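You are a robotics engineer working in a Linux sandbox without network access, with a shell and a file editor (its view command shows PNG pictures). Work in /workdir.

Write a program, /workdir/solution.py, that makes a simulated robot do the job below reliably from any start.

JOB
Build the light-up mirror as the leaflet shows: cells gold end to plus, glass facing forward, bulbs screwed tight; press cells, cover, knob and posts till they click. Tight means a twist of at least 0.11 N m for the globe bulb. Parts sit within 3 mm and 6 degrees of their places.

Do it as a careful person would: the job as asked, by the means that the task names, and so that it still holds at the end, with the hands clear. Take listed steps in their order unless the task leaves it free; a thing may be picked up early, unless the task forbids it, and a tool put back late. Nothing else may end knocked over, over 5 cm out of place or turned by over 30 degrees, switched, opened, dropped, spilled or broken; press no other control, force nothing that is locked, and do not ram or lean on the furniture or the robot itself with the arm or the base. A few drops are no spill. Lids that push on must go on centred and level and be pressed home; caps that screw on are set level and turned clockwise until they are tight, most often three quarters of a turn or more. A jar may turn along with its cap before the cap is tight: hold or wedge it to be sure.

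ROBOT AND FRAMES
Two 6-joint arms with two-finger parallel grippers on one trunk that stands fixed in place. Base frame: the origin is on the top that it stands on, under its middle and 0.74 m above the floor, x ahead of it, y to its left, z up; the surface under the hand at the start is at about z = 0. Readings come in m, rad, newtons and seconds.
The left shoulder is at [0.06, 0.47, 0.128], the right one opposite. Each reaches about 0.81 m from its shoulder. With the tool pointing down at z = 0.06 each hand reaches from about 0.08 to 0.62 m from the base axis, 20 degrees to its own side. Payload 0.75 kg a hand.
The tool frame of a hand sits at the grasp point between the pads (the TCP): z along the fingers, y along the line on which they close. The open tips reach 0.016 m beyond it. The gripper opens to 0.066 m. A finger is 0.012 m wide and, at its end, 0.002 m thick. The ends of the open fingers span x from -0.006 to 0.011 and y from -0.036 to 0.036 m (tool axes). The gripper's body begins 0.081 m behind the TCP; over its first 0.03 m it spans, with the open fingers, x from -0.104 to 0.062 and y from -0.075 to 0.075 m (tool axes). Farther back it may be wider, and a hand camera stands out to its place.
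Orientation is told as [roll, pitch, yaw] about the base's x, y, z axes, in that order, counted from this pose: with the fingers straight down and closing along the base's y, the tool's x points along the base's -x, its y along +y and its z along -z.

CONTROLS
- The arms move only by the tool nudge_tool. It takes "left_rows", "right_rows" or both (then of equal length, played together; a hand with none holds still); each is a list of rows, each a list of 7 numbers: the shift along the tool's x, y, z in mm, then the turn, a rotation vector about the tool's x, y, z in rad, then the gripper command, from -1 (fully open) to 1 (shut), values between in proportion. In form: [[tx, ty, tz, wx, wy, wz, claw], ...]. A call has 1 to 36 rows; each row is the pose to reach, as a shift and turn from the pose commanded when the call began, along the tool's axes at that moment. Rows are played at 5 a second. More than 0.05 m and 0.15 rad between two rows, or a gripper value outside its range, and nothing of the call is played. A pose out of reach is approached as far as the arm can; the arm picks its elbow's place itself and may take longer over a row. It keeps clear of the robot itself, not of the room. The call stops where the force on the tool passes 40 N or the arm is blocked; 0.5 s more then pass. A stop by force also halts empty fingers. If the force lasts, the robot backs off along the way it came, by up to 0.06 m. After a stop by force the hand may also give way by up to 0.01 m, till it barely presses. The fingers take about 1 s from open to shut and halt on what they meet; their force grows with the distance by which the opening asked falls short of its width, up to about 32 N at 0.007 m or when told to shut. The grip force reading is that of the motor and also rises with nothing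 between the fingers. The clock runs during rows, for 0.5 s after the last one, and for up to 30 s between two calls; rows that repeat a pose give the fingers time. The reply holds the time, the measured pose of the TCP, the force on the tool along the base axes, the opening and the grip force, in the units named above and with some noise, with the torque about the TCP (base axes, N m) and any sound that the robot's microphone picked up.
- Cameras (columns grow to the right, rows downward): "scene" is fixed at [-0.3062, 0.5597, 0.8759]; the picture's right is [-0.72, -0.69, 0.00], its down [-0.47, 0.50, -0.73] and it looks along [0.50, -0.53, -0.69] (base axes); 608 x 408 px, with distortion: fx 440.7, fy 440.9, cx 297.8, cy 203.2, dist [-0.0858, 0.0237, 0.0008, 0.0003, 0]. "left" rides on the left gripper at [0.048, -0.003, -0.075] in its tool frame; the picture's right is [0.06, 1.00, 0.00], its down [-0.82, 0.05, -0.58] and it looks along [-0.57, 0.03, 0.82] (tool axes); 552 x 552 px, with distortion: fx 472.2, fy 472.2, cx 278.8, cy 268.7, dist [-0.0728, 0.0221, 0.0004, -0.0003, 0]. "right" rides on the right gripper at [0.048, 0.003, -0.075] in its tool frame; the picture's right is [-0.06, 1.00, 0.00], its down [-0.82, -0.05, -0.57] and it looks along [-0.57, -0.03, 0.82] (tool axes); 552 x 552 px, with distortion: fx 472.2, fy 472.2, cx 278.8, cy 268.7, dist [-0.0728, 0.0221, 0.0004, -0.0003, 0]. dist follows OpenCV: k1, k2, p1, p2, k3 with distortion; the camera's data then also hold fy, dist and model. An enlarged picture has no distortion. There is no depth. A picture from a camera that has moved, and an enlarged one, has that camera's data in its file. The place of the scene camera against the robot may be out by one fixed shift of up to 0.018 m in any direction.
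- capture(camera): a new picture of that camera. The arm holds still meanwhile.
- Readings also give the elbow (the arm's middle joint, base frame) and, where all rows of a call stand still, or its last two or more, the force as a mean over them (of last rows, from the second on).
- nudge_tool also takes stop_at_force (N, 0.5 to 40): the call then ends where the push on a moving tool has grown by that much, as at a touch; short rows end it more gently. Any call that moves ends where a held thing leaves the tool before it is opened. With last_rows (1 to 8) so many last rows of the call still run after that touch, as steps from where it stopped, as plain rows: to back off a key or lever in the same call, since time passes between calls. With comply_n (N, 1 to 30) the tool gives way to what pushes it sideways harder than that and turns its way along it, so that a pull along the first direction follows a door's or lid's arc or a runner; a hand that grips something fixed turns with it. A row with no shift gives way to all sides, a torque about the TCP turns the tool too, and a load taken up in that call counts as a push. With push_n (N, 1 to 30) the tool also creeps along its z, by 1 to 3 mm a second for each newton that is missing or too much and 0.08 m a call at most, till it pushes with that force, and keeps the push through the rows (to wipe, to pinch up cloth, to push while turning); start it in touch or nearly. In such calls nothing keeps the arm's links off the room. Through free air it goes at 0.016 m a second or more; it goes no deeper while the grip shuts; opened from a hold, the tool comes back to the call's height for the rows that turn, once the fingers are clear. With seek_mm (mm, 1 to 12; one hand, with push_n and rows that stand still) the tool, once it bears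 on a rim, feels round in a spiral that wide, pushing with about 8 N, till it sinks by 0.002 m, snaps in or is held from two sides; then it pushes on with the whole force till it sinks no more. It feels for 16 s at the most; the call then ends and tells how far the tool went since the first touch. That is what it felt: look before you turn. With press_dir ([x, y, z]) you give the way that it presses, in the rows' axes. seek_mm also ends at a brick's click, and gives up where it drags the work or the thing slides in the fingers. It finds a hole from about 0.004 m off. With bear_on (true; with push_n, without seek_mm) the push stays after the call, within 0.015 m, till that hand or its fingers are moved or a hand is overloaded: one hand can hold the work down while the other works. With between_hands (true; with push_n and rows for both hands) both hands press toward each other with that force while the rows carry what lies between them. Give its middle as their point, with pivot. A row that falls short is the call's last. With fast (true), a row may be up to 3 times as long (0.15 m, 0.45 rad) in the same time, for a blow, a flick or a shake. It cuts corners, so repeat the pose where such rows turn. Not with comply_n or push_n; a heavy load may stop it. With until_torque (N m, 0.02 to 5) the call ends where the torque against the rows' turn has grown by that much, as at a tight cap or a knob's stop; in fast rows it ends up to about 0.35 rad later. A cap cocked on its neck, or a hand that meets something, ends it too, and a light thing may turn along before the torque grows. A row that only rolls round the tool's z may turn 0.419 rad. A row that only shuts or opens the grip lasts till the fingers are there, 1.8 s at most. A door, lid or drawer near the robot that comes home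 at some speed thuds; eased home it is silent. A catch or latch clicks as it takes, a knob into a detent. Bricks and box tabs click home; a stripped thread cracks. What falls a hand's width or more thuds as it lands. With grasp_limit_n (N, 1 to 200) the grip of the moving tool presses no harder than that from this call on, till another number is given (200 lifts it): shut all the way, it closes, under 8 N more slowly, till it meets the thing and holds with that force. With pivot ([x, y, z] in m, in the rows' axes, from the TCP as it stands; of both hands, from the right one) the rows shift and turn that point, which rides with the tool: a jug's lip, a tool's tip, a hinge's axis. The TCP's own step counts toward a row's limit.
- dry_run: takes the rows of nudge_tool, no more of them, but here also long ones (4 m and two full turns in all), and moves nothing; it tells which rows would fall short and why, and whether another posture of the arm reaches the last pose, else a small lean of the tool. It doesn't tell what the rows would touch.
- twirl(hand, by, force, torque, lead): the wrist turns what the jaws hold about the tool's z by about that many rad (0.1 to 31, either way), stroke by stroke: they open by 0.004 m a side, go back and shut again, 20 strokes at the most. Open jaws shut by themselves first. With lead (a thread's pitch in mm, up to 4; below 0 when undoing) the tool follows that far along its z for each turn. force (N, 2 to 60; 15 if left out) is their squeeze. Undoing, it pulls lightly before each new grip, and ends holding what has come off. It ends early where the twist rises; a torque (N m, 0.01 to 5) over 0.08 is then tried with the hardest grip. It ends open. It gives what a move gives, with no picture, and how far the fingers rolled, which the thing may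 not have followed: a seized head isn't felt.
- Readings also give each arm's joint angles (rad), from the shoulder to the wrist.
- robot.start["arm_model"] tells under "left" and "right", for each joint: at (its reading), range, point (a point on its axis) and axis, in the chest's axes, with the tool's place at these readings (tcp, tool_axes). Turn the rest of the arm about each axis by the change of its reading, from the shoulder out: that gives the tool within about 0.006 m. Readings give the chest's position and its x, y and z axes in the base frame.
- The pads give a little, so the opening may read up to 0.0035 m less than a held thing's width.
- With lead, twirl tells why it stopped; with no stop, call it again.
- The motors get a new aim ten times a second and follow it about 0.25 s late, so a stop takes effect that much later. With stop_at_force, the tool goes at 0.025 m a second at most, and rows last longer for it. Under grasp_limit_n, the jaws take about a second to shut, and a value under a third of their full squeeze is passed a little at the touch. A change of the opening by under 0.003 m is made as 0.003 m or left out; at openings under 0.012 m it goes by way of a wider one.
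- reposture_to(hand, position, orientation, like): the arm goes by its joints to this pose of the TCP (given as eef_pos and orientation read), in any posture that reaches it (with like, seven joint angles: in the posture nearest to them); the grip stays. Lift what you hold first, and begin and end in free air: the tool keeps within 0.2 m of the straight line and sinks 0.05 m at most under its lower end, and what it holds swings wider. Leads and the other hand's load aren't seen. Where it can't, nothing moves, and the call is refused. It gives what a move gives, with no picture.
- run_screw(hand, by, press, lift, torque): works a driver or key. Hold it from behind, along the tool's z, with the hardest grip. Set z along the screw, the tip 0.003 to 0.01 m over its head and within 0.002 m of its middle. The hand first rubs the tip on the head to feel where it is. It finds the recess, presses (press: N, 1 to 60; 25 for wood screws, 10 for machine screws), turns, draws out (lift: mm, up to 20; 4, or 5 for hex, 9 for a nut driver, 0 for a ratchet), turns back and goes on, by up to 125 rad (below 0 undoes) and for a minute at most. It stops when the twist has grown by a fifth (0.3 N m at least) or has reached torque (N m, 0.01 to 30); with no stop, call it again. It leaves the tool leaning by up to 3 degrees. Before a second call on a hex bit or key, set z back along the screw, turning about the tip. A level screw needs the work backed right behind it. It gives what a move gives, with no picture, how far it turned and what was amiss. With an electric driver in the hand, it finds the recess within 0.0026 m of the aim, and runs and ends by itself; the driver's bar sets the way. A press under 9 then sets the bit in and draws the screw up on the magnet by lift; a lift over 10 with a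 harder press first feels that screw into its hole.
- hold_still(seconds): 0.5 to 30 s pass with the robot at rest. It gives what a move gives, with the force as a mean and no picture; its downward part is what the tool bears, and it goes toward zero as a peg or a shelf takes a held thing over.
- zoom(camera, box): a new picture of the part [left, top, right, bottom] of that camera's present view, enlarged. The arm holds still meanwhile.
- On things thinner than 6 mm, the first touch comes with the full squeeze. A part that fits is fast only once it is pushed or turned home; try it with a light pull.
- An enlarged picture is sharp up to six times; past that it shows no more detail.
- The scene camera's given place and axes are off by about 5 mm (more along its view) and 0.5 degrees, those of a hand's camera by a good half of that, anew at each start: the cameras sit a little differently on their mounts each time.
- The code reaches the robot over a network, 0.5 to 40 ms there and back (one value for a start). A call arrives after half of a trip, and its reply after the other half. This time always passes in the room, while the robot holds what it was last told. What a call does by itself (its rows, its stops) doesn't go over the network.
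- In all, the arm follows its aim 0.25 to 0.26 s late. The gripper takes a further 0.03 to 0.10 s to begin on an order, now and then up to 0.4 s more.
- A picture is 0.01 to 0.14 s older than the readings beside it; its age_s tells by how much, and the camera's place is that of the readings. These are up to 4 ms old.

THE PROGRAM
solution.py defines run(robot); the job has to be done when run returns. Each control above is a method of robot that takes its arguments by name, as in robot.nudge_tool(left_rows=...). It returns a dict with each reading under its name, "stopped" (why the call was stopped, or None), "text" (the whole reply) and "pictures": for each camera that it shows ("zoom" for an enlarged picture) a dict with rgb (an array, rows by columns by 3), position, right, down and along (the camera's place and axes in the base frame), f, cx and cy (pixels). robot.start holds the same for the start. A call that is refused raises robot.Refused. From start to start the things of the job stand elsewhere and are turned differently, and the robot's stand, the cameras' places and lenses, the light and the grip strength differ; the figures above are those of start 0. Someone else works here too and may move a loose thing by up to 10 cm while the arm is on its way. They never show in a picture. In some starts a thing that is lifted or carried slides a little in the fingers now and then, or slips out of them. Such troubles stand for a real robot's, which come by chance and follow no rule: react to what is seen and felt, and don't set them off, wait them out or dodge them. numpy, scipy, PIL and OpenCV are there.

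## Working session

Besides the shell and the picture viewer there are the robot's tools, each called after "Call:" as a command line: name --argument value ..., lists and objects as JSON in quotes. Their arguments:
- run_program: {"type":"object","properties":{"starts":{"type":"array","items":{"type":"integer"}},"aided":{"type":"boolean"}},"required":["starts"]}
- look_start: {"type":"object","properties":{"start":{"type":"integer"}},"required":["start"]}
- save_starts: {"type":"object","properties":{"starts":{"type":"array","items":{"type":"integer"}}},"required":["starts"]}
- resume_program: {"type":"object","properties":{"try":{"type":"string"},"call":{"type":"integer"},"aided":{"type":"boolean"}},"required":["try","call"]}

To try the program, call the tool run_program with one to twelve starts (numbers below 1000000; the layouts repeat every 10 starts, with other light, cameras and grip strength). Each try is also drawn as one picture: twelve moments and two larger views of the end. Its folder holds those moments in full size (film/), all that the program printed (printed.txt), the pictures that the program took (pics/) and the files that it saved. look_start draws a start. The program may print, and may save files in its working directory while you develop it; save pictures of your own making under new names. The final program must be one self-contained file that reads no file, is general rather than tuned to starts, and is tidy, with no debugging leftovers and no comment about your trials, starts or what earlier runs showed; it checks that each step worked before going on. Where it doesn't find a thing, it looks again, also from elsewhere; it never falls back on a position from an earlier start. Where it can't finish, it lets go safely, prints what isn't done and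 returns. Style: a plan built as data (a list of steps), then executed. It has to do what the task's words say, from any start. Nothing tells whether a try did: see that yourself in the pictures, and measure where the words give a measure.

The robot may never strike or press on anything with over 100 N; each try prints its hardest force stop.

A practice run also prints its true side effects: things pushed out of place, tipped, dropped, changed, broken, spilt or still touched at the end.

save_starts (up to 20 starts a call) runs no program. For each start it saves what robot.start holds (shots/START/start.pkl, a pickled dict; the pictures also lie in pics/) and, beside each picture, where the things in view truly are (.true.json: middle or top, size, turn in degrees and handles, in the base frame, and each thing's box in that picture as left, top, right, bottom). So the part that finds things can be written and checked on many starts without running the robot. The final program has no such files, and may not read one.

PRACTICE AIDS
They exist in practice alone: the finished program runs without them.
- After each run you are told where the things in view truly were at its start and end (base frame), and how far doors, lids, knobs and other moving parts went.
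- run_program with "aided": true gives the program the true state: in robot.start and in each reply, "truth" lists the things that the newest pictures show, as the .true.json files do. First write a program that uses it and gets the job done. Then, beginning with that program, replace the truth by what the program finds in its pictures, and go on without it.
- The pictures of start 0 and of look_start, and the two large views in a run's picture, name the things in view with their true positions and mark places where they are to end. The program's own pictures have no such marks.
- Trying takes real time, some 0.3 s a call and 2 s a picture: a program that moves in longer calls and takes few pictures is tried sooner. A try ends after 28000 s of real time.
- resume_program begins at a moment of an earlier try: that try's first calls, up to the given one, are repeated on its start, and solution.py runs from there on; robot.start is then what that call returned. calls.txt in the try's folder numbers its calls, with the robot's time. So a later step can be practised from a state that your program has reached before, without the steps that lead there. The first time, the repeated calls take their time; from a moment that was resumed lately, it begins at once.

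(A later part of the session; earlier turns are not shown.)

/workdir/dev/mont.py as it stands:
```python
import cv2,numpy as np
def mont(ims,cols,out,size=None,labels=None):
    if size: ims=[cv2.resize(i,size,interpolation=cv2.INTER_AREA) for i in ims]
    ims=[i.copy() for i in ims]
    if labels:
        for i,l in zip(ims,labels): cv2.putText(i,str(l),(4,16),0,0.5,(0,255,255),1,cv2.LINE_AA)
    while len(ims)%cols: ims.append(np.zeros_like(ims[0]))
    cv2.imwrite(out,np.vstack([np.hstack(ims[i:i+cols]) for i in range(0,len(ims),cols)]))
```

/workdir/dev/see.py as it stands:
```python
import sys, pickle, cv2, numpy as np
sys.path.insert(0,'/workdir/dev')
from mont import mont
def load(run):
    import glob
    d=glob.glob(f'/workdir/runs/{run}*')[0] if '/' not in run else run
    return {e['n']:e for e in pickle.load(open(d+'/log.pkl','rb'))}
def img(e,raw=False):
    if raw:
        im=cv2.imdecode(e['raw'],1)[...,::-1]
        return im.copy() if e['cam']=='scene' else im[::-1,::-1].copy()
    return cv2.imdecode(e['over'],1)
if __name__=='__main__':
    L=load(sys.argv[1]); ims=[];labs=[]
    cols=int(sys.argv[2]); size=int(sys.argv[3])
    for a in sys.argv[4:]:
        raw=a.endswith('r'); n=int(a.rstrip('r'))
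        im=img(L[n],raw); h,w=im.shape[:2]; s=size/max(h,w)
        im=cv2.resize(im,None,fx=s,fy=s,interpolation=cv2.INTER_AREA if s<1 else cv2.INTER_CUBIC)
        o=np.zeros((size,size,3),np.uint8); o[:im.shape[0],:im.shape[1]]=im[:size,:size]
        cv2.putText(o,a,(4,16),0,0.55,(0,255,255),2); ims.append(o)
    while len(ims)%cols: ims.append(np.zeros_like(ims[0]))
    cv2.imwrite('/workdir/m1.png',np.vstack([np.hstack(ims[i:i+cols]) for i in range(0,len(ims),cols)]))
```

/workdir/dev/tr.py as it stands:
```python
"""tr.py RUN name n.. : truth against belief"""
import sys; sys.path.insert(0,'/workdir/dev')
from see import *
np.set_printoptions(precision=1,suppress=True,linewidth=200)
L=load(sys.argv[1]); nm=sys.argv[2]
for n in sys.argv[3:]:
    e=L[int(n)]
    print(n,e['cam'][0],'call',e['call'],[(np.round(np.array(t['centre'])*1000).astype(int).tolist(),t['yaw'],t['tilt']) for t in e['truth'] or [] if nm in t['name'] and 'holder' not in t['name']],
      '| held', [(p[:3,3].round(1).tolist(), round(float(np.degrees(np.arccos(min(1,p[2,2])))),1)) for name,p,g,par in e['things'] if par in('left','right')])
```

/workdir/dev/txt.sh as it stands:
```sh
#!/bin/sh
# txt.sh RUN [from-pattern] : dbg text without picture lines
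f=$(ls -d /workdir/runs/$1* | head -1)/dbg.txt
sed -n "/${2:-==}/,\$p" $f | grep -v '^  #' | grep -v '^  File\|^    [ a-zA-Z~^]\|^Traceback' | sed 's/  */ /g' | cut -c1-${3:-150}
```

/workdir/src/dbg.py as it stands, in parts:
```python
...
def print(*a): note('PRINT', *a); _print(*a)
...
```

Call:
run_program --starts '[30,31,32,33,34,35,36,37,38,39]' --aided true

```text
start 30: the program ran to its end; ended at 908 s after 566 calls; force stops 9, the hardest at 46 N; side effects: mirror knob is still touched; picture: runs/024_start30/film.png
truly, at the start (base frame, m): mirror panel middle [0.176, 0.325, 0.066], turned -6.0 degrees; bulb rail middle [0.163, 0.202, 0.04], turned -6.0 degrees; round magnifier middle [0.17, 0.264, 0.055], turned -6.0 degrees; blue cell middle [0.153, -0.197, 0.031], turned -90.0 degrees; blue cell middle [0.153, -0.283, 0.031], turned -90.0 degrees; battery cover middle [0.079, -0.205, 0.033], turned -90.0 degrees; dimmer knob middle [0.079, -0.295, 0.031], turned -90.0 degrees; grooved post middle [0.085, 0.272, 0.084], turned -96.0 degrees; grooved post middle [0.254, 0.255, 0.084], turned -96.0 degrees; globe bulb middle [0.212, -0.2, 0.035], turned -90.0 degrees; globe bulb middle [0.212, -0.28, 0.035], turned -90.0 degrees; globe bulb middle [0.272, -0.2, 0.035], turned -90.0 degrees; globe bulb middle [0.272, -0.28, 0.035], turned -90.0 degrees; bulb holder middle [0.167, -0.24, 0.014], turned -90.0 degrees; frame holder middle [0.17, 0.264, 0.012], turned -96.0 degrees
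truly, at the end (base frame, m): mirror panel middle [0.176, 0.325, 0.066], turned -6.0 degrees; bulb rail middle [0.163, 0.202, 0.04], turned -6.0 degrees; round magnifier middle [0.17, 0.264, 0.055], turned -6.0 degrees; battery cover middle [0.14, 0.042, 0.035], turned -87.0 degrees; dimmer knob middle [0.292, -0.378, 0.282], turned -148.0 degrees; grooved post middle [0.085, 0.272, 0.084], turned -96.0 degrees; grooved post middle [0.254, 0.255, 0.084], turned -96.0 degrees; globe bulb middle [0.213, -0.198, 0.035], turned -91.0 degrees; globe bulb middle [0.212, -0.278, 0.035], turned -91.0 degrees; globe bulb middle [0.273, -0.199, 0.035], turned -91.0 degrees; globe bulb middle [0.272, -0.279, 0.035], turned -91.0 degrees; frame holder middle [0.17, 0.264, 0.012], turned -96.0 degrees; bulb holder middle [0.168, -0.237, 0.014], turned -91.0 degrees
knob: the right arm was stopped
knob: the right arm was stopped
knob: the right arm was stopped
knob: the right arm was stopped
knob: the right arm was stopped
knob: the right arm was stopped
knob: the right arm was stopped
giving up: the knob cannot be fitted
on leaving: the right arm was stopped
not done: press knob, press post, press post, set mirror, set rail, set bulb, screw bulb, set bulb, screw bulb, set bulb, screw bulb, set bulb, screw bulb, set magnifier
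real 1601 pics 115

start 31: the program ran to its end; ended at 859 s after 553 calls; force stops 9, the hardest at 44 N; side effects: mirror knob is still touched; picture: runs/024_start31/film.png
truly, at the start (base frame, m): mirror panel middle [0.161, 0.341, 0.066], turned 13.0 degrees; bulb rail middle [0.189, 0.22, 0.04], turned 13.0 degrees; round magnifier middle [0.175, 0.28, 0.055], turned 13.0 degrees; blue cell middle [0.158, -0.219, 0.031], turned -92.0 degrees; blue cell middle [0.154, -0.305, 0.031], turned -92.0 degrees; battery cover middle [0.083, -0.223, 0.033], turned -92.0 degrees; dimmer knob middle [0.079, -0.313, 0.031], turned -92.0 degrees; grooved post middle [0.092, 0.261, 0.084], turned -77.0 degrees; grooved post middle [0.258, 0.299, 0.084], turned -77.0 degrees; globe bulb middle [0.216, -0.224, 0.035], turned -92.0 degrees; globe bulb middle [0.213, -0.304, 0.035], turned -92.0 degrees; globe bulb middle [0.276, -0.227, 0.035], turned -92.0 degrees; globe bulb middle [0.273, -0.307, 0.035], turned -92.0 degrees; bulb holder middle [0.169, -0.262, 0.014], turned -92.0 degrees; frame holder middle [0.175, 0.28, 0.012], turned -77.0 degrees; mirror leaflet middle [0.445, 0.005, 0.133], turned -90.0 degrees
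truly, at the end (base frame, m): mirror panel middle [0.161, 0.341, 0.066], turned 13.0 degrees; bulb rail middle [0.189, 0.22, 0.04], turned 13.0 degrees; round magnifier middle [0.175, 0.28, 0.055], turned 13.0 degrees; battery cover middle [0.144, 0.046, 0.035], turned -88.0 degrees; dimmer knob middle [0.284, -0.383, 0.282], turned -148.0 degrees; grooved post middle [0.092, 0.261, 0.084], turned -77.0 degrees; grooved post middle [0.258, 0.299, 0.084], turned -77.0 degrees; globe bulb middle [0.219, -0.22, 0.035], turned -93.0 degrees; globe bulb middle [0.214, -0.299, 0.035], turned -93.0 degrees; globe bulb middle [0.279, -0.223, 0.035], turned -93.0 degrees; globe bulb middle [0.274, -0.303, 0.035], turned -93.0 degrees; frame holder middle [0.175, 0.28, 0.012], turned -77.0 degrees; bulb holder middle [0.172, -0.257, 0.014], turned -93.0 degrees
knob: the right arm was stopped
knob: the right arm was stopped
knob: the right arm was stopped
knob: the right arm was stopped
knob: the right arm was stopped
knob: the right arm was stopped
knob: the right arm was stopped
giving up: the knob cannot be fitted
on leaving: the right arm was stopped
not done: press knob, press post, press post, set mirror, set rail, set bulb, screw bulb, set bulb, screw bulb, set bulb, screw bulb, set bulb, screw bulb, set magnifier
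real 1546 pics 114

start 32: the program ran to its end; ended at 896 s after 565 calls; force stops 9, the hardest at 48 N; side effects: mirror knob is still touched; picture: runs/024_start32/film.png
truly, at the start (base frame, m): mirror panel middle [0.184, 0.314, 0.066], turned -6.0 degrees; bulb rail middle [0.171, 0.19, 0.04], turned -6.0 degrees; round magnifier middle [0.178, 0.252, 0.055], turned -6.0 degrees; blue cell middle [0.166, -0.229, 0.031], turned -90.0 degrees; blue cell middle [0.165, -0.315, 0.031], turned -90.0 degrees; battery cover middle [0.091, -0.237, 0.033], turned -90.0 degrees; dimmer knob middle [0.091, -0.327, 0.031], turned -90.0 degrees; grooved post middle [0.093, 0.261, 0.084], turned -96.0 degrees; grooved post middle [0.262, 0.243, 0.084], turned -96.0 degrees; globe bulb middle [0.224, -0.233, 0.035], turned -90.0 degrees; globe bulb middle [0.224, -0.313, 0.035], turned -90.0 degrees; globe bulb middle [0.284, -0.233, 0.035], turned -90.0 degrees; globe bulb middle [0.284, -0.313, 0.035], turned -90.0 degrees; bulb holder middle [0.179, -0.272, 0.014], turned -90.0 degrees; frame holder middle [0.178, 0.252, 0.012], turned -96.0 degrees; mirror leaflet middle [0.446, 0.0, 0.133], turned -90.0 degrees
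truly, at the end (base frame, m): mirror panel middle [0.184, 0.314, 0.066], turned -6.0 degrees; bulb rail middle [0.171, 0.19, 0.04], turned -6.0 degrees; battery cover middle [0.144, 0.043, 0.035], turned -88.0 degrees; dimmer knob middle [0.297, -0.382, 0.28], turned -148.0 degrees; grooved post middle [0.093, 0.261, 0.084], turned -96.0 degrees; globe bulb middle [0.227, -0.229, 0.035], turned -91.0 degrees; globe bulb middle [0.225, -0.309, 0.035], turned -91.0 degrees; globe bulb middle [0.287, -0.23, 0.035], turned -91.0 degrees; globe bulb middle [0.285, -0.31, 0.035], turned -91.0 degrees; bulb holder middle [0.181, -0.268, 0.014], turned -91.0 degrees; frame holder middle [0.178, 0.252, 0.012], turned -96.0 degrees
knob: the right arm was stopped
knob: the right arm was stopped
knob: the right arm was stopped
knob: the right arm was stopped
knob: the right arm was stopped
knob: the right arm was stopped
knob: the right arm was stopped
giving up: the knob cannot be fitted
on leaving: the right arm was stopped
not done: press knob, press post, press post, set mirror, set rail, set bulb, screw bulb, set bulb, screw bulb, set bulb, screw bulb, set bulb, screw bulb, set magnifier
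real 1596 pics 116

start 33: the program ran to its end; ended at 649 s after 365 calls; force stops 1, the hardest at 40 N; side effects: none; picture: runs/024_start33/film.png
truly, at the start (base frame, m): mirror panel middle [0.147, 0.311, 0.066], turned 2.0 degrees; bulb rail middle [0.15, 0.187, 0.04], turned 2.0 degrees; round magnifier middle [0.149, 0.249, 0.055], turned 2.0 degrees; blue cell middle [0.163, -0.211, 0.031], turned -96.0 degrees; blue cell middle [0.154, -0.297, 0.031], turned -96.0 degrees; battery cover middle [0.088, -0.212, 0.033], turned -96.0 degrees; dimmer knob middle [0.079, -0.301, 0.031], turned -96.0 degrees; grooved post middle [0.064, 0.246, 0.084], turned -88.0 degrees; grooved post middle [0.234, 0.251, 0.084], turned -88.0 degrees; globe bulb middle [0.221, -0.22, 0.035], turned -96.0 degrees; globe bulb middle [0.212, -0.3, 0.035], turned -96.0 degrees; globe bulb middle [0.28, -0.226, 0.035], turned -96.0 degrees; globe bulb middle [0.272, -0.306, 0.035], turned -96.0 degrees; bulb holder middle [0.172, -0.255, 0.014], turned -96.0 degrees; frame holder middle [0.149, 0.249, 0.012], turned -88.0 degrees; mirror leaflet middle [0.442, -0.003, 0.133], turned -90.0 degrees
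truly, at the end (base frame, m): mirror panel middle [0.147, 0.311, 0.066], turned 2.0 degrees; bulb rail middle [0.15, 0.187, 0.04], turned 2.0 degrees; round magnifier middle [0.149, 0.249, 0.055], turned 2.0 degrees; battery cover middle [0.138, 0.015, 0.042], turned -87.0 degrees; dimmer knob middle [0.107, -0.231, 0.031], turned -123.0 degrees; grooved post middle [0.064, 0.246, 0.084], turned -88.0 degrees; grooved post middle [0.234, 0.251, 0.084], turned -88.0 degrees; globe bulb middle [0.221, -0.22, 0.035], turned -96.0 degrees; globe bulb middle [0.212, -0.3, 0.035], turned -96.0 degrees; globe bulb middle [0.28, -0.226, 0.035], turned -96.0 degrees; globe bulb middle [0.272, -0.306, 0.035], turned -96.0 degrees; bulb holder middle [0.172, -0.255, 0.014], turned -96.0 degrees; frame holder middle [0.149, 0.249, 0.012], turned -88.0 degrees; mirror plinth middle [0.166, -0.046, 0.033], turned -87.0 degrees
knob: it is not where it was
knob: the right arm was stopped
knob: the plinth is not where it was
knob: the plinth is not where it was
knob: the plinth is not where it was
knob: the plinth is not where it was
knob: the plinth is not where it was
giving up: the knob cannot be fitted
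not done: press knob, press post, press post, set mirror, set rail, set bulb, screw bulb, set bulb, screw bulb, set bulb, screw bulb, set bulb, screw bulb, set magnifier
real 1177 pics 100

start 34: the program ran to its end; ended at 872 s after 554 calls; force stops 7, the hardest at 44 N; side effects: none; picture: runs/024_start34/film.png
truly, at the start (base frame, m): mirror panel middle [0.146, 0.301, 0.066], turned -4.0 degrees; bulb rail middle [0.137, 0.177, 0.04], turned -4.0 degrees; round magnifier middle [0.141, 0.239, 0.055], turned -4.0 degrees; blue cell middle [0.169, -0.218, 0.031], turned -95.0 degrees; blue cell middle [0.162, -0.303, 0.031], turned -95.0 degrees; battery cover middle [0.094, -0.219, 0.033], turned -95.0 degrees; dimmer knob middle [0.087, -0.309, 0.031], turned -95.0 degrees; grooved post middle [0.057, 0.245, 0.084], turned -94.0 degrees; grooved post middle [0.226, 0.233, 0.084], turned -94.0 degrees; globe bulb middle [0.227, -0.225, 0.035], turned -95.0 degrees; globe bulb middle [0.22, -0.305, 0.035], turned -95.0 degrees; globe bulb middle [0.287, -0.23, 0.035], turned -95.0 degrees; globe bulb middle [0.28, -0.31, 0.035], turned -95.0 degrees; bulb holder middle [0.179, -0.262, 0.014], turned -95.0 degrees; frame holder middle [0.141, 0.239, 0.012], turned -94.0 degrees
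truly, at the end (base frame, m): mirror panel middle [0.146, 0.301, 0.066], turned -4.0 degrees; bulb rail middle [0.137, 0.177, 0.04], turned -4.0 degrees; round magnifier middle [0.141, 0.239, 0.055], turned -4.0 degrees; battery cover middle [0.144, 0.042, 0.035], turned -88.0 degrees; dimmer knob middle [0.092, -0.307, 0.031], turned -107.0 degrees; grooved post middle [0.057, 0.245, 0.084], turned -94.0 degrees; grooved post middle [0.226, 0.233, 0.084], turned -94.0 degrees; globe bulb middle [0.232, -0.225, 0.035], turned -94.0 degrees; globe bulb middle [0.226, -0.304, 0.035], turned -94.0 degrees; globe bulb middle [0.292, -0.229, 0.035], turned -94.0 degrees; globe bulb middle [0.286, -0.309, 0.035], turned -94.0 degrees; bulb holder middle [0.184, -0.261, 0.014], turned -94.0 degrees; frame holder middle [0.141, 0.239, 0.012], turned -94.0 degrees
knob: the right arm was stopped
knob: the right arm was stopped
knob: the right arm was stopped
knob: the right arm was stopped
knob: the right arm was stopped
knob: the right arm was stopped
knob: the right arm was stopped
giving up: the knob cannot be fitted
not done: press knob, press post, press post, set mirror, set rail, set bulb, screw bulb, set bulb, screw bulb, set bulb, screw bulb, set bulb, screw bulb, set magnifier
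real 1511 pics 118

start 35: the program ran to its end; ended at 907 s after 570 calls; force stops 7, the hardest at 46 N; side effects: none; picture: runs/024_start35/film.png
truly, at the start (base frame, m): mirror panel middle [0.155, 0.338, 0.066], turned 16.0 degrees; bulb rail middle [0.189, 0.219, 0.04], turned 16.0 degrees; round magnifier middle [0.172, 0.278, 0.055], turned 16.0 degrees; blue cell middle [0.16, -0.224, 0.031], turned -86.0 degrees; blue cell middle [0.167, -0.31, 0.031], turned -86.0 degrees; battery cover middle [0.086, -0.238, 0.033], turned -86.0 degrees; dimmer knob middle [0.093, -0.327, 0.031], turned -86.0 degrees; grooved post middle [0.09, 0.255, 0.084], turned -74.0 degrees; grooved post middle [0.254, 0.302, 0.084], turned -74.0 degrees; globe bulb middle [0.219, -0.222, 0.035], turned -86.0 degrees; globe bulb middle [0.225, -0.302, 0.035], turned -86.0 degrees; globe bulb middle [0.278, -0.218, 0.035], turned -86.0 degrees; globe bulb middle [0.285, -0.298, 0.035], turned -86.0 degrees; bulb holder middle [0.177, -0.266, 0.014], turned -86.0 degrees; frame holder middle [0.172, 0.278, 0.012], turned -74.0 degrees
truly, at the end (base frame, m): mirror panel middle [0.155, 0.338, 0.066], turned 16.0 degrees; bulb rail middle [0.189, 0.219, 0.04], turned 16.0 degrees; round magnifier middle [0.172, 0.278, 0.055], turned 16.0 degrees; battery cover middle [0.144, 0.041, 0.035], turned -88.0 degrees; dimmer knob middle [0.093, -0.327, 0.031], turned -81.0 degrees; grooved post middle [0.09, 0.255, 0.084], turned -74.0 degrees; grooved post middle [0.254, 0.302, 0.084], turned -74.0 degrees; globe bulb middle [0.219, -0.223, 0.035], turned -86.0 degrees; globe bulb middle [0.225, -0.302, 0.035], turned -86.0 degrees; globe bulb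 middle [0.279, -0.218, 0.035], turned -86.0 degrees; globe bulb middle [0.285, -0.298, 0.035], turned -86.0 degrees; frame holder middle [0.172, 0.278, 0.012], turned -74.0 degrees; bulb holder middle [0.177, -0.266, 0.014], turned -86.0 degrees; mirror leaflet middle [0.439, -0.005, 0.133], turned -90.0 degrees
knob: the right arm was stopped
knob: the right arm was stopped
knob: the right arm was stopped
knob: the right arm was stopped
knob: the right arm was stopped
knob: the right arm was stopped
knob: the right arm was stopped
giving up: the knob cannot be fitted
not done: press knob, press post, press post, set mirror, set rail, set bulb, screw bulb, set bulb, screw bulb, set bulb, screw bulb, set bulb, screw bulb, set magnifier
real 1579 pics 121

start 36: the program ran to its end; ended at 993 s after 596 calls; force stops 9, the hardest at 44 N; side effects: mirror knob is still touched; picture: runs/024_start36/film.png
truly, at the start (base frame, m): mirror panel middle [0.148, 0.334, 0.066], turned 20.0 degrees; bulb rail middle [0.189, 0.217, 0.04], turned 20.0 degrees; round magnifier middle [0.168, 0.275, 0.055], turned 20.0 degrees; blue cell middle [0.168, -0.198, 0.031], turned -94.0 degrees; blue cell middle [0.162, -0.284, 0.031], turned -94.0 degrees; battery cover middle [0.093, -0.201, 0.033], turned -94.0 degrees; dimmer knob middle [0.087, -0.291, 0.031], turned -94.0 degrees; grooved post middle [0.088, 0.247, 0.084], turned -70.0 degrees; grooved post middle [0.248, 0.304, 0.084], turned -70.0 degrees; globe bulb middle [0.226, -0.205, 0.035], turned -94.0 degrees; globe bulb middle [0.22, -0.285, 0.035], turned -94.0 degrees; globe bulb middle [0.286, -0.209, 0.035], turned -94.0 degrees; globe bulb middle [0.28, -0.289, 0.035], turned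 -94.0 degrees; bulb holder middle [0.178, -0.242, 0.014], turned -94.0 degrees; frame holder middle [0.168, 0.275, 0.012], turned -70.0 degrees
truly, at the end (base frame, m): mirror panel middle [0.148, 0.334, 0.066], turned 20.0 degrees; bulb rail middle [0.189, 0.217, 0.04], turned 20.0 degrees; round magnifier middle [0.168, 0.275, 0.055], turned 20.0 degrees; battery cover middle [0.141, 0.043, 0.035], turned -87.0 degrees; dimmer knob middle [0.288, -0.381, 0.28], turned -145.0 degrees; grooved post middle [0.088, 0.247, 0.084], turned -70.0 degrees; grooved post middle [0.248, 0.304, 0.084], turned -70.0 degrees; globe bulb middle [0.228, -0.204, 0.035], turned -94.0 degrees; globe bulb middle [0.222, -0.284, 0.035], turned -94.0 degrees; globe bulb middle [0.288, -0.209, 0.035], turned -94.0 degrees; globe bulb middle [0.282, -0.289, 0.035], turned -94.0 degrees; frame holder middle [0.168, 0.275, 0.012], turned -70.0 degrees; bulb holder middle [0.18, -0.241, 0.014], turned -94.0 degrees
knob: the right arm was stopped
knob: the right arm was stopped
knob: the right arm was stopped
knob: the right arm was stopped
knob: the right arm was stopped
knob: the right arm was stopped
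knob: the right arm was stopped
giving up: the knob cannot be fitted
on leaving: the right arm was stopped
not done: press knob, press post, press post, set mirror, set rail, set bulb, screw bulb, set bulb, screw bulb, set bulb, screw bulb, set bulb, screw bulb, set magnifier
real 1727 pics 116

start 37: the program ran to its end; ended at 910 s after 567 calls; force stops 9, the hardest at 45 N; side effects: mirror knob is still touched; picture: runs/024_start37/film.png
truly, at the start (base frame, m): mirror panel middle [0.17, 0.326, 0.066], turned 4.0 degrees; bulb rail middle [0.18, 0.202, 0.04], turned 4.0 degrees; round magnifier middle [0.175, 0.264, 0.055], turned 4.0 degrees; blue cell middle [0.165, -0.21, 0.031], turned -96.0 degrees; blue cell middle [0.156, -0.295, 0.031], turned -96.0 degrees; battery cover middle [0.09, -0.21, 0.033], turned -96.0 degrees; dimmer knob middle [0.081, -0.299, 0.031], turned -96.0 degrees; grooved post middle [0.09, 0.257, 0.084], turned -86.0 degrees; grooved post middle [0.26, 0.27, 0.084], turned -86.0 degrees; globe bulb middle [0.223, -0.219, 0.035], turned -96.0 degrees; globe bulb middle [0.215, -0.298, 0.035], turned -96.0 degrees; globe bulb middle [0.282, -0.225, 0.035], turned -96.0 degrees; globe bulb middle [0.274, -0.304, 0.035], turned -96.0 degrees; bulb holder middle [0.174, -0.254, 0.014], turned -96.0 degrees; frame holder middle [0.175, 0.264, 0.012], turned -86.0 degrees
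truly, at the end (base frame, m): mirror panel middle [0.17, 0.326, 0.066], turned 4.0 degrees; bulb rail middle [0.18, 0.202, 0.04], turned 4.0 degrees; round magnifier middle [0.175, 0.264, 0.055], turned 4.0 degrees; battery cover middle [0.145, 0.046, 0.035], turned -89.0 degrees; dimmer knob middle [0.293, -0.381, 0.282], turned -158.0 degrees; grooved post middle [0.09, 0.257, 0.084], turned -86.0 degrees; grooved post middle [0.26, 0.27, 0.084], turned -86.0 degrees; globe bulb middle [0.226, -0.214, 0.035], turned -97.0 degrees; globe bulb middle [0.216, -0.294, 0.035], turned -97.0 degrees; globe bulb middle [0.286, -0.222, 0.035], turned -97.0 degrees; globe bulb middle [0.275, -0.302, 0.035], turned -97.0 degrees; bulb holder middle [0.176, -0.248, 0.014], turned -97.0 degrees; frame holder middle [0.175, 0.264, 0.012], turned -86.0 degrees; mirror leaflet middle [0.443, 0.013, 0.133], turned -88.0 degrees
knob: the right arm was stopped
knob: the right arm was stopped
knob: the right arm was stopped
knob: the right arm was stopped
knob: the right arm was stopped
knob: the right arm was stopped
knob: the right arm was stopped
giving up: the knob cannot be fitted
on leaving: the right arm was stopped
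not done: press knob, press post, press post, set mirror, set rail, set bulb, screw bulb, set bulb, screw bulb, set bulb, screw bulb, set bulb, screw bulb, set magnifier
real 1610 pics 113

start 38: the program ran to its end; ended at 1088 s after 658 calls; force stops 8, the hardest at 44 N; side effects: none; picture: runs/024_start38/film.png
truly, at the start (base frame, m): mirror panel middle [0.183, 0.333, 0.066], turned -2.0 degrees; bulb rail middle [0.178, 0.209, 0.04], turned -2.0 degrees; round magnifier middle [0.18, 0.271, 0.055], turned -2.0 degrees; blue cell middle [0.163, -0.231, 0.031], turned -89.0 degrees; blue cell middle [0.165, -0.317, 0.031], turned -89.0 degrees; battery cover middle [0.089, -0.24, 0.033], turned -89.0 degrees; dimmer knob middle [0.091, -0.33, 0.031], turned -89.0 degrees; grooved post middle [0.096, 0.274, 0.084], turned -92.0 degrees; grooved post middle [0.265, 0.268, 0.084], turned -92.0 degrees; globe bulb middle [0.222, -0.232, 0.035], turned -89.0 degrees; globe bulb middle [0.224, -0.312, 0.035], turned -89.0 degrees; globe bulb middle [0.282, -0.231, 0.035], turned -89.0 degrees; globe bulb middle [0.284, -0.311, 0.035], turned -89.0 degrees; bulb holder middle [0.178, -0.273, 0.014], turned -89.0 degrees; frame holder middle [0.18, 0.271, 0.012], turned -92.0 degrees
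truly, at the end (base frame, m): mirror panel middle [0.183, 0.333, 0.066], turned -2.0 degrees; bulb rail middle [0.178, 0.209, 0.04], turned -2.0 degrees; round magnifier middle [0.18, 0.271, 0.055], turned -2.0 degrees; battery cover middle [0.151, 0.063, 0.035], turned -90.0 degrees; dimmer knob middle [0.089, -0.333, 0.031], turned 75.0 degrees; grooved post middle [0.096, 0.274, 0.084], turned -92.0 degrees; grooved post middle [0.265, 0.268, 0.084], turned -92.0 degrees; globe bulb middle [0.222, -0.232, 0.035], turned -89.0 degrees; globe bulb middle [0.224, -0.312, 0.035], turned -89.0 degrees; globe bulb middle [0.282, -0.231, 0.035], turned -89.0 degrees; globe bulb middle [0.284, -0.311, 0.035], turned -89.0 degrees; bulb holder middle [0.178, -0.273, 0.014], turned -89.0 degrees; frame holder middle [0.18, 0.271, 0.012], turned -92.0 degrees
knob: the right arm was stopped
knob: the right arm was stopped
knob: the right arm was stopped
knob: the right arm was stopped
knob: the right arm was stopped
knob: the right arm was stopped
knob: the right arm was stopped
giving up: the knob cannot be fitted
not done: press knob, press post, press post, set mirror, set rail, set bulb, screw bulb, set bulb, screw bulb, set bulb, screw bulb, set bulb, screw bulb, set magnifier
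real 1941 pics 141

start 39: the program ran to its end; ended at 921 s after 570 calls; force stops 9, the hardest at 44 N; side effects: mirror knob is still touched; picture: runs/024_start39/film.png
truly, at the start (base frame, m): mirror panel middle [0.158, 0.306, 0.066], turned -7.0 degrees; bulb rail middle [0.143, 0.183, 0.04], turned -7.0 degrees; round magnifier middle [0.151, 0.244, 0.055], turned -7.0 degrees; blue cell middle [0.168, -0.224, 0.031], turned -90.0 degrees; blue cell middle [0.168, -0.31, 0.031], turned -90.0 degrees; battery cover middle [0.094, -0.231, 0.033], turned -90.0 degrees; dimmer knob middle [0.093, -0.321, 0.031], turned -90.0 degrees; grooved post middle [0.066, 0.254, 0.084], turned -97.0 degrees; grooved post middle [0.235, 0.234, 0.084], turned -97.0 degrees; globe bulb middle [0.227, -0.227, 0.035], turned -90.0 degrees; globe bulb middle [0.226, -0.307, 0.035], turned -90.0 degrees; globe bulb middle [0.287, -0.228, 0.035], turned -90.0 degrees; globe bulb middle [0.286, -0.308, 0.035], turned -90.0 degrees; bulb holder middle [0.182, -0.267, 0.014], turned -90.0 degrees; frame holder middle [0.151, 0.244, 0.012], turned -97.0 degrees
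truly, at the end (base frame, m): mirror panel middle [0.158, 0.306, 0.066], turned -7.0 degrees; bulb rail middle [0.143, 0.183, 0.04], turned -7.0 degrees; round magnifier middle [0.151, 0.244, 0.055], turned -7.0 degrees; battery cover middle [0.144, 0.045, 0.035], turned -88.0 degrees; dimmer knob middle [0.289, -0.386, 0.283], turned -144.0 degrees; grooved post middle [0.066, 0.254, 0.084], turned -97.0 degrees; grooved post middle [0.235, 0.234, 0.084], turned -97.0 degrees; globe bulb middle [0.23, -0.224, 0.035], turned -91.0 degrees; globe bulb middle [0.228, -0.304, 0.035], turned -91.0 degrees; globe bulb middle [0.29, -0.225, 0.035], turned -91.0 degrees; globe bulb middle [0.288, -0.305, 0.035], turned -91.0 degrees; bulb holder middle [0.184, -0.262, 0.014], turned -91.0 degrees; frame holder middle [0.151, 0.244, 0.012], turned -97.0 degrees
knob: the right arm was stopped
knob: the right arm was stopped
knob: the right arm was stopped
knob: the right arm was stopped
knob: the right arm was stopped
knob: the right arm was stopped
knob: the right arm was stopped
giving up: the knob cannot be fitted
on leaving: the right arm was stopped
not done: press knob, press post, press post, set mirror, set rail, set bulb, screw bulb, set bulb, screw bulb, set bulb, screw bulb, set bulb, screw bulb, set magnifier
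real 1638 pics 120
```

```bash
cd /workdir; sh dev/txt.sh 024_start35 '== 3' 130 | sed -n 1,22p; sed -n '/== 3/,$p' runs/024_start35/dbg.txt | grep 'File' | head -8 | sed 's/.*line/line/'
```

```text
== 3 knob press call 209 376.0
grasp right 0/0 [ 1.2 2.2 19. 90. -155.9 0. ] [-30. -30. 30.5 0. 0. 30. ]
 steady [ 0.15 -0.57 -1.11] [ 4.12 -1.25 5.36 -4.86 -6.66 6.09]
fetch miss [ 0.06 -0.78 -1.3 ]
at grasp [ 0.35 -0.02 2.12]
held 25.0 [ 0.2 0.1 0.3 1.5 -2.1 0.2]
held 25.0 [ 0.2 0.1 0.3 1.5 -2.3 0.2]
held 25.0 [ 0.3 0.2 -0.1 1.4 -2.4 0.2]
held 25.0 [ 0.3 0.3 -0.1 1.7 -2. 0.2]
 steady [ 0.89 -0.97 -1.72] [-3.6 3.15 1.04 2.9 0.78 -8.1 ]
 steady [-0.48 1.03 0.98] [ 2.83 -2.08 -0.07 -3.08 -3.35 3.08]
 steady [ 0.15 0.34 -0.62] [ 0.1 1.34 0.13 -0.67 -2.38 1.28]
hover [ 0.1 0.33 13.2 ]
 down [0.23 0.62 9.39] 1.23 []
 down [-0.22 0.36 2.57] 0.5 []
 down [0.1 0.88 1.47] 2.72 []
 down [0.28 1.2 1.06] 4.56 []
 down [0.34 1.32 1.05] 6.4 []
 down [0.37 1.35 0.94] 8.13 []
 down [0.39 1.41 0.93] 9.85 []
 down [0.71 1.61 0.42] 11.11 []
held 25.0 [ 0.4 0.3 -0.5 1.6 -1.2 0.2]
line 1451, in attempt
line 1471, in bring
line 1704, in press
line 1041, in bear_down
line 943, in play
line 1451, in attempt
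line 1471, in bring
line 1704, in press
```

```bash
cd /workdir; sh dev/txt.sh 024_start35 '== 3' 130 | sed -n 23,42p; echo; sh dev/txt.sh 020_start5 '== 3' 130 | grep -A9 -m1 hover; grep -h "^grasp" runs/024*/dbg.txt | awk 'NR<0'; for d in runs/024*; do sed -n '/== 3/,$p' $d/dbg.txt | grep -m1 ^grasp | sed 's/  */ /g'; done; sed -n '/== 3/,$p' runs/020_start5/dbg.txt | grep -m1 ^grasp;  sed -n '/== 3/,$p' runs/024_start35/dbg.txt | grep '  #' | head -12 | cut -c1-110
```

```text
lowered [0.11 0.66 1.08]
press 6 [-0.24 0.93 -0.09] []
press 9 [-0.24 0.82 -0.1 ] []
press 12 [-0.24 0.82 -0.1 ] []
press 15 [-0.33 0.73 0.11] []
press 18 [-0.34 0.62 -0.11] []
press 21 [-0.35 0.53 -0.3 ] []
press 24 [-0.44 0.23 -1.29] []
press 27 [-0.23 -0.97 -2.89] []
 ! 267 nudge_tool {'stopped': 'stopped in row 3 (right hand): the force on the tool passed its limit at 41 N (the readings are fro
<run_path>.Trouble: the right arm was stopped

PRINT knob: the right arm was stopped
== 3 knob press call 267 469.1
held 24.8 [ 0.6 0.8 -0.6 1.7 -1.2 0.2]
held 24.8 [ 1. 0.4 -0.4 -12.1 8.6 0.4]
held 24.8 [-0.7 -1.1 -5. 1.5 -0.9 0.2]
 steady [ 0.67 -0.8 -0.34] [-0.17 -2.49 4.49 -4.21 -2.51 1.3 ]
 steady [-0.58 -1.38 -0.56] [ 0.76 -4.92 10. -0.15 -7.03 -1.28]
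 steady [ 0.72 -0.12 -0.05] [-1.26 0.1 0.01 -0.85 -0.15 0.29]

hover [ 0.19 0.4 11.76]
 down [0.44 0.54 7.36] 0.02 []
 down [0.35 0.87 2.75] 1.27 []
 down [0.91 1.2 2.35] 4.27 []
 down [0.96 1.37 2.23] 7.15 []
 down [1.14 1.59 1.84] 9.68 []
 down [1.25 1.8 1.03] 11.49 []
held 24.8 [ 0.3 -0.1 1.4 2.5 -1.1 0.3]
lowered [0.26 1.03 1.33]
press 6 [ 0.03 0.69 -0.19] []
grasp right 0/0 [ 0. 2.5 19. 127.3 -127.3 0. ] [-30. -30. 30.5 0. 0. 0. ]
grasp right 0/0 [ 0. 2.5 19. 127.3 -127.3 0. ] [-30. -30. 30.5 0. 0. 0. ]
grasp right 0/0 [ 0. 2.5 19. 127.3 -127.3 0. ] [-30. -30. 30.5 0. 0. 0. ]
grasp right 0/0 [ 0. 2.5 19. 127.3 -127.3 0. ] [-30. -30. 30.5 0. 0. 0. ]
grasp right 0/0 [ 0. 2.5 19. 127.3 -127.3 0. ] [-30. -30. 30.5 0. 0. 0. ]
grasp right 0/0 [ 1.2 2.2 19. 90. -155.9 0. ] [-30. -30. 30.5 0. 0. 30. ]
grasp right 0/0 [ 0. 2.5 19. 127.3 -127.3 0. ] [-30. -30. 30.5 0. 0. 0. ]
grasp right 0/0 [ 0. 2.5 19. 127.3 -127.3 0. ] [-30. -30. 30.5 0. 0. 0. ]
grasp right 0/0 [ 1.2 2.2 19. 90. -155.9 0. ] [-30. -30. 30.5 0. 0. 30. ]
grasp right 0/0 [ 0. 2.5 19. 127.3 -127.3 0. ] [-30. -30. 30.5 0. 0. 0. ]
grasp right 0/0 [   1.2    2.2   19.    90.  -155.9    0. ] [-30.  -30.   30.5   0.    0.   30. ]
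  #54 r  plinth:710/0.84/1.00 bulb t:1055/0.99/0.99 knob:573/0.80/0.88 bulb:194/1.00/0.89 bulb:61/0.90/1.00
  #55 r  plinth:229/0.84/1.00 bulb t:1034/0.99/1.00 knob:668/0.87/0.85 bulb:45/0.93/1.00
  #56 r  plinth:170/0.87/1.00 bulb t:954/1.00/1.00 knob:674/0.79/0.78
  #57 r  plinth:356/0.96/0.94 frame :315/0.50/1.00 cover:697/0.71/1.00 knob:664/0.84/0.34 rail:272/0.87/1.00
  #58 l  plinth:1126/0.96/0.92 bulb t:513/0.53/1.00 cover:1416/0.85/1.00 knob:270/0.97/0.82 bulb:124/0.94/1.00
  #59 l  plinth:805/0.99/1.00 bulb t:644/0.77/1.00 knob:651/0.95/0.76
  #60 l  plinth:1957/0.74/0.97 bulb t:185/0.72/1.00 cover:1140/0.69/1.00 knob:229/0.92/0.76 bulb:60/0.83/1.00 
  #61 l  plinth:1323/0.61/0.93 bulb t:113/1.00/1.00 cover:208/1.00/1.00 knob:568/0.94/0.64
  #62 l  plinth:1434/0.73/0.93 bulb t:98/1.00/1.00 cover:271/1.00/1.00 knob:566/0.99/0.60
  #63 l  plinth:1864/0.73/0.99 bulb t:161/0.72/1.00 cover:1137/0.66/1.00 knob:218/0.80/0.48 bulb:35/0.85/1.00!
  #64 l  plinth:1483/0.96/0.97 bulb t:180/0.69/1.00 cover:881/0.84/1.00 knob:162/0.66/0.86
  #65 r  plinth:341/0.92/1.00 frame :312/0.50/1.00 cover:694/0.64/1.00 knob:640/0.68/0.28! rail:231/0.90/1.00
```

```bash
cd /workdir; sh dev/txt.sh 020_start5 '== 3' 130 | sed -n '/lowered/,/left/p' | head -16; grep -c snap runs/024*/dbg.txt | cut -d: -f2 | xargs; grep -n "^==\|  ! .*snap" runs/024_start35/dbg.txt | head -9| cut -c1-100; python dev/see.py 024_start35 4 330 59r 61r 64r 66r
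```

```text
lowered [0.26 1.03 1.33]
press 6 [ 0.03 0.69 -0.19] []
press 9 [ 0.12 0.68 -0.02] []
press 12 [-0.27 0.6 -0.18] []
press 15 [-0.27 0.6 -0.1 ] []
press 18 [-0.27 0.5 0. ] []
press 21 [-0.27 0.38 -0.31] []
press 24 [-0.07 -0.12 -1.4 ] []
 ! 283 nudge_tool {'heard': 'snap'}
press 27 [ 0.05 -1.42 -5.18] ['snap']
left [-0.1 -0. -0.2 -0.8 0.1 -0.3]
lowered [-0.02 -0.39 0.53]
press 6 [-0.59 0.22 -0.27] []
press 9 [-0.47 -0.28 -0.06] []
press 12 [-0.49 0.23 -0.14] []
press 15 [-0.39 0.02 -0.1 ] []
6 6 6 7 6 6 6 6 6 6
25:== 0 cell press call 55 117.6
50:   ! 93 nudge_tool {'heard': 'snap'}
55:== 1 cell press call 102 192.9
81:   ! 141 nudge_tool {'heard': 'snap'}
86:== 2 cover press call 151 281.0
121:   ! 200 nudge_tool {'heard': 'snap'}
126:== 3 knob press call 209 376.0
186:== 3 knob press call 267 469.1
239:== 3 knob press call 314 541.3
```

View /workdir/m1.png

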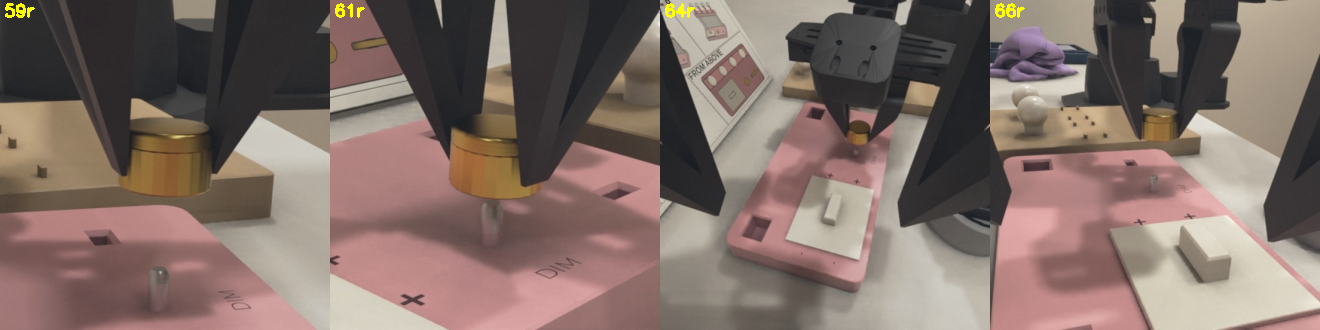

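```bash
cd /workdir; python dev/tr.py 024_start35 knob 61 62 63 64 65 66 67 68 69 70 71 72 | cut -c1-140; echo; sed -n '/== 3/,/== 4/p' runs/020_start5/dbg.txt | grep '  #' | awk '{print substr($1,2)}' | tail -6 | xargs python dev/tr.py 020_start5 knob | cut -c1-140; grep -n "knob" src_v1/s*.py | head; grep -l snap runs/01*/dbg.txt; python - <<'E'
import pickle,numpy as np
np.set_printoptions(precision=1,suppress=True)
for r,a,b in(('024_start35',245,268),('020_start5',272,286)):
    print([ (c['n'],round(c['F'][2])) for c in pickle.load(open(f'/workdir/runs/{r}/calls.pkl','rb')) if a<c['n']<b and c['side']=='right'])
E
```

```text
61 l call 241 [([147, -32, 55], -60.0, 2)] | held [([142.0, -30.8, 47.3], 0.5)]
62 l call 246 [([146, -30, 52], -60.0, 2)] | held [([141.3, -29.0, 43.7], 0.6)]
63 l call 258 [([146, -30, 40], -60.0, 1)] | held [([141.1, -28.7, 31.6], 0.9)]
64 l call 272 [([146, -29, 70], -59.0, 1)] | held [([141.6, -31.2, 57.8], 0.4)]
65 r call 277 [([145, -30, 77], -59.0, 0)] | held [([140.0, -31.7, 64.6], 0.4)]
66 l call 281 [([145, -29, 79], -59.0, 0)] | held [([140.2, -31.3, 69.0], 1.9)]
67 l call 281 [([145, -29, 79], -59.0, 0)] | held [([139.8, -30.6, 66.4], 16.9)]
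68 l call 283 [([145, -29, 80], -59.0, 0)] | held [([140.1, -29.3, 67.3], 17.2)]
69 l call 287 [([146, -26, 61], -58.0, 17)] | held [([140.8, -30.0, 49.2], 0.3)]
70 l call 287 [([146, -26, 61], -58.0, 17)] | held [([141.3, -27.4, 53.4], 17.0)]
71 l call 291 [([146, -26, 61], -58.0, 17)] | held [([141.5, -27.6, 52.7], 17.3)]
72 l call 296 [([147, -31, 53], -59.0, 1)] | held [([141.8, -29.2, 44.6], 0.2)]

84 l call 263 [([144, -32, 53], -57.0, 1)] | held [([138.3, -30.7, 44.9], 0.8)]
85 l call 264 [([144, -32, 53], -57.0, 1)] | held [([138.5, -30.8, 44.9], 1.0)]
86 l call 267 [([146, -32, 49], -55.0, 2)] | held [([140.2, -29.7, 42.3], 0.6)]
87 l call 275 [([146, -31, 40], -54.0, 1)] | held [([140.0, -29.1, 31.8], 0.9)]
88 r call 288 [([146, -31, 39], -51.0, 0)] | held []
89 l call 289 [([146, -31, 39], -51.0, 0)] | held []
src_v1/s2_kit.py:67:def knob_shape(radius=12.85, seam=12, top=16.2, rim=12.2):
src_v1/s5_job.py:26:    "knob": Kind((0, 0, 11), 26, 25, 11, FOOT, headings=ROUND, turns=ROUND),
src_v1/s5_job.py:47:    Step("press", "knob", "plinth", (-30, -30, 30.5)),
src_v1/s5_job.py:65:    cell.add("knob", knob_shape(), small, pose((-88, -55, 22)), lying)
runs/011_start0/dbg.txt
runs/012_start0/dbg.txt
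runs/013_start2/dbg.txt
runs/014_start2/dbg.txt
[(247, 5), (248, 4), (249, 9), (250, 16), (251, 17), (252, 20), (253, 21), (254, 23), (255, 2), (259, 10), (260, 15), (261, 16), (262, 16), (263, 23), (264, 24), (265, 24), (266, 27), (267, 3)]
[(273, 22), (274, 4), (276, 7), (277, 13), (278, 14), (279, 18), (280, 20), (281, 22), (282, 23), (283, 26), (284, 10), (285, 2)]
```

```bash
cd /workdir; for r in 011_start0 012_start0 013_start2 014_start2; do echo $r; sed -n '/== 3/,/== 4/p' runs/$r/dbg.txt | grep -v '  #' | grep -B5 -A1 -m1 snap | sed 's/  */ /g' | cut -c1-110; done; for d in runs/024*; do sed -n '/== 3/,$p' $d/dbg.txt | grep -B2 -m1 "stopped in" | grep press | tail -1 | cut -c1-50; done | paste - - -
```

```text
011_start0
held 25.0 [ 0.2 1.3 -1.2 0.9 -0.3 0.2]
hover [ 0.46 0.32 14.85] 0.62
entry [-0.17 -0.65 4.55] 0.63
press 0 [-0.21 0.01 0.35] 0.7 [] [0.6, 1.1, 7.6]
press 6 [-0.21 0.18 0.14] 0.2 [] [0.4, 2.1, 12.9]
 ! nudge_tool {'heard': 'snap'}
press 12 [-0.37 -0.11 -1.15] 0.2 ['snap'] [0.4, 1.8, 17.4]
012_start0
013_start2
014_start2
press 24 [ 0.07 -0.31 -2.29] []	press 30 [ 0.58 -0.98 -0.08] []	press 27 [ 0.78 -0.34 -0.1 ] []
press 30 [ 0.32 -0.27  0.  ] []	press 30 [ 0.13 -0.64 -0.1 ] []	press 27 [-0.23 -0.97 -2.89] []
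press 27 [-0.   -0.71 -1.91] []	press 30 [-0.59 -0.74 -0.  ] []	press 30 [-0.05 -1.01  0.02] []
press 30 [-0.75 -0.23 -0.01] []		
```

```bash
cd /workdir; for d in runs/024* runs/020_start5; do grep -h "^press.*snap\|down.*snap" $d/dbg.txt | sed 's/  */ /g; s/\[ /[/; s/\[.snap.\]//' | cut -c1-34 | paste -s -d'|' | cut -c1-220; done; sed -n '/== 3/,/== 4/p' runs/011_start0/dbg.txt | grep -v '  #' | head -4 | cut -c1-120;  sed -n '/== 3/,/== 4/p' runs/011_start0/dbg.txt | grep -A3 snap | tail -2 | cut -c1-120; grep -n -A22 "def press" runs/011_start0/solution.py | head -40
```

```text
 down [0.06 0.1 0.58 -0.26 0.1 0.8| down [-0.37 0.43 -0.6 -0.76 0.43 |press 18 [0.13 0.41 -0.81] 
 down [0.55 -0.03 0.4 0.74 -0.03 0| down [-0.12 0.45 0.33 -0.42 0.45 |press 15 [-0.59 0.3 -1.4 ] 
 down [0.35 -0.06 0.48 0.27 -0.06 | down [-0.58 -0.52 0.39 -0.52 -0.5|press 15 [0.45 0.05 -0.78] 
 down [0.39 0.44 -0.34 0.78 0.44 -| down [-0.22 -0.14 -0.62 -0.24 -0.|press 12 [0.25 0.29 -0.93] 
 down [-0.19 -0.02 -0.81 -0.5 -0.0| down [-0.08 0.72 -0.64 -0.69 0.72| down [0.55 0.26 -0.12 0.69 0.25 0
 down [0.51 0.2 -0.24 0.69 0.2 0.0| down [0.18 0.18 0.89 0.57 0.18 1.|press 21 [0.02 0.3 -0.89] 
 down [0.66 0.4 -0.22 0.94 0.4 -0.| down [-0.76 0.09 -0.1 -0.41 0.09 |press 15 [-0.57 0.33 -0.98] 
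 down [0.55 0.37 0.24 0.87 0.37 0.| down [-0.11 0.27 -0.48 0.2 0.27 -|press 15 [-1.03 0.46 -1. ] 
 down [0.59 0.37 -0.45 0.46 0.37 -| down [-0.08 0.33 0.44 -0.01 0.33 | down [0.72 0.11 -0.13 0.85 0.11 0
 down [0.25 0.15 0.19 0.03 0.15 0.| down [-0.45 0.35 -0.32 -0.45 0.35|press 18 [-0.82 0.22 -0.79] 
 down [0.41 0.16 -1.03 0.37 0.16 -| down [0.3 -0.08 -0.82 0.23 -0.08 |press 18 [-0.63 0.74 -0.6 ] |press 27 [0.05 -1.42 -5.18] |press 24 [-0.29 0.54 -0.88] |press 24 [-0.7 0.2 -1.08] 
== 3 knob 356.9
grasp right 0/0 [   0.     2.5   19.   127.3 -127.3    0. ] [-30. -30.  31.   0.   0.   0.]
fetch miss [-0.57  0.54  1.1 ]
at grasp [-0.8  0.   0.9 -0.2  0.1 -0.3]
  #120 l  plinth:676/0.90/1.00 bulb t:108/0.78/1.00 cover:96/1.00/1.00 knob:239/0.97/0.18!
pressed [[-0.19 -0.1  -1.05]] 0.0
```

```bash
cd /workdir; for s in 30 33; do echo; sed -n '/== 3/,$p' runs/024_start$s/dbg.txt | grep -v '  #\|steady\|down\|^ *File\|^    [ a-zA-Z~^]\|^Traceback\|^press [0-9] \|^press 1\|^$\|run_path' | sed 's/  */ /g' | cut -c1-100 | sed -n 6,36p; done
```

```text
held 25.1 [-0.1 -0.4 -0.5 1. 0.3 0.1]
held 25.1 [-0.1 -0. -0.9 1.1 0.5 0.1]
held 25.1 [-0.1 0.2 -0.9 0.6 0.4 0.1]
hover [-0.11 -0.19 11.6 ]
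held 24.7 [-0.1 0.4 -1.4 0.2 -0.4 0.1]
lowered [-0.02 -0.06 0.75]
press 21 [ 0.26 0.09 -1.08] []
press 24 [ 0.07 -0.31 -2.29] []
 ! 261 nudge_tool {'stopped': 'stopped in row 4 (right hand): the force on the tool passed its limit
PRINT knob: the right arm was stopped
== 3 knob press call 261 457.0
held 24.7 [-0. -0.7 -5.1 0. 0.2 0.1]
held 24.7 [ 0.1 -0.7 -5. 0.3 0.2 0.1]
held 24.7 [ 0.1 -0.4 -5.2 0.6 -0.1 0.1]
hover [ 0.09 0.01 13. ]
held 24.7 [ 0.1 -0.5 -5.3 0.4 -0.7 0.1]
lowered [0.3 0.11 1.44]
press 21 [-0.01 -0.04 0. ] []
press 24 [-0.02 -0.04 -0.1 ] []
press 27 [-0.02 -0.04 -0. ] []
 ! 307 nudge_tool {'stopped': 'stopped in row 3 (right hand): the force on the tool passed its limit
PRINT knob: the right arm was stopped
== 3 knob press call 307 526.8
held 24.7 [ 0.1 -0.4 -5.4 0.8 -0.1 0.1]
held 24.7 [ 0.2 -0.3 -5.5 0.9 -0. 0.1]
held 24.7 [ 0.1 -0. -5.6 1.5 -0.2 0.1]
hover [ 0.07 -0.06 14.2 ]
held 24.7 [ 0.2 -0.1 -5.7 1.3 -1. 0.1]
lowered [0.05 0.07 1.59]
press 21 [-0.26 -0.04 -0. ] []
press 24 [-0.26 -0.04 -0. ] []

fetch miss [0.01 0.29 1.26]
at grasp [ 0.25 0.42 -0.63]
held 24.6 [-0.3 0.7 -1.7 1.5 -0.1 0. ]
held 24.6 [-0.4 0.7 -1.6 2.3 0.3 0. ]
held 24.6 [-0.4 0.8 -1.7 2.2 0.3 0. ]
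held 24.6 [-0.6 0.8 -1.6 1.3 0.1 0. ]
hover [-0.22 -0.07 14.65]
held 24.6 [-0.5 1.1 -1.9 1.5 -0.8 0. ]
lowered [-0.18 0.57 1.09]
press 21 [ 0.22 -0.26 -1.2 ] []
press 24 [ 0.22 -0.26 -0.1 ] []
press 27 [ 0.22 -0.26 0.01] []
press 30 [ 0.32 -0.27 0. ] []
 ! 273 nudge_tool {'stopped': 'stopped in row 2 (right hand): the force on the tool passed its limit
PRINT knob: the right arm was stopped
== 3 knob press call 273 487.5
held 24.2 [-0. 0.8 -3.7 4.3 -0.8 0. ]
held 24.4 [-1.7 3.7 -1.8 10.2 3.6 0.4]
PRINT knob: the plinth is not where it was
== 3 knob press call 285 508.0
held 24.4 [-0.6 1.9 -2.9 12.1 3.8 0.4]
held 24.4 [-0.5 1.9 -2.7 12.5 4.2 0.4]
PRINT knob: the plinth is not where it was
== 3 knob press call 295 525.7
held 24.4 [-1. 2.4 -2.5 15. 6.2 0.3]
held 24.4 [-0.8 2.3 -2.3 15.3 6.9 0.2]
PRINT knob: the plinth is not where it was
== 3 knob press call 306 546.3
held 24.4 [-1.5 2.9 -2.3 17.8 9.1 -0. ]
held 24.4 [-1.3 2.7 -1.9 18.1 9.5 -0. ]
PRINT knob: the plinth is not where it was
```

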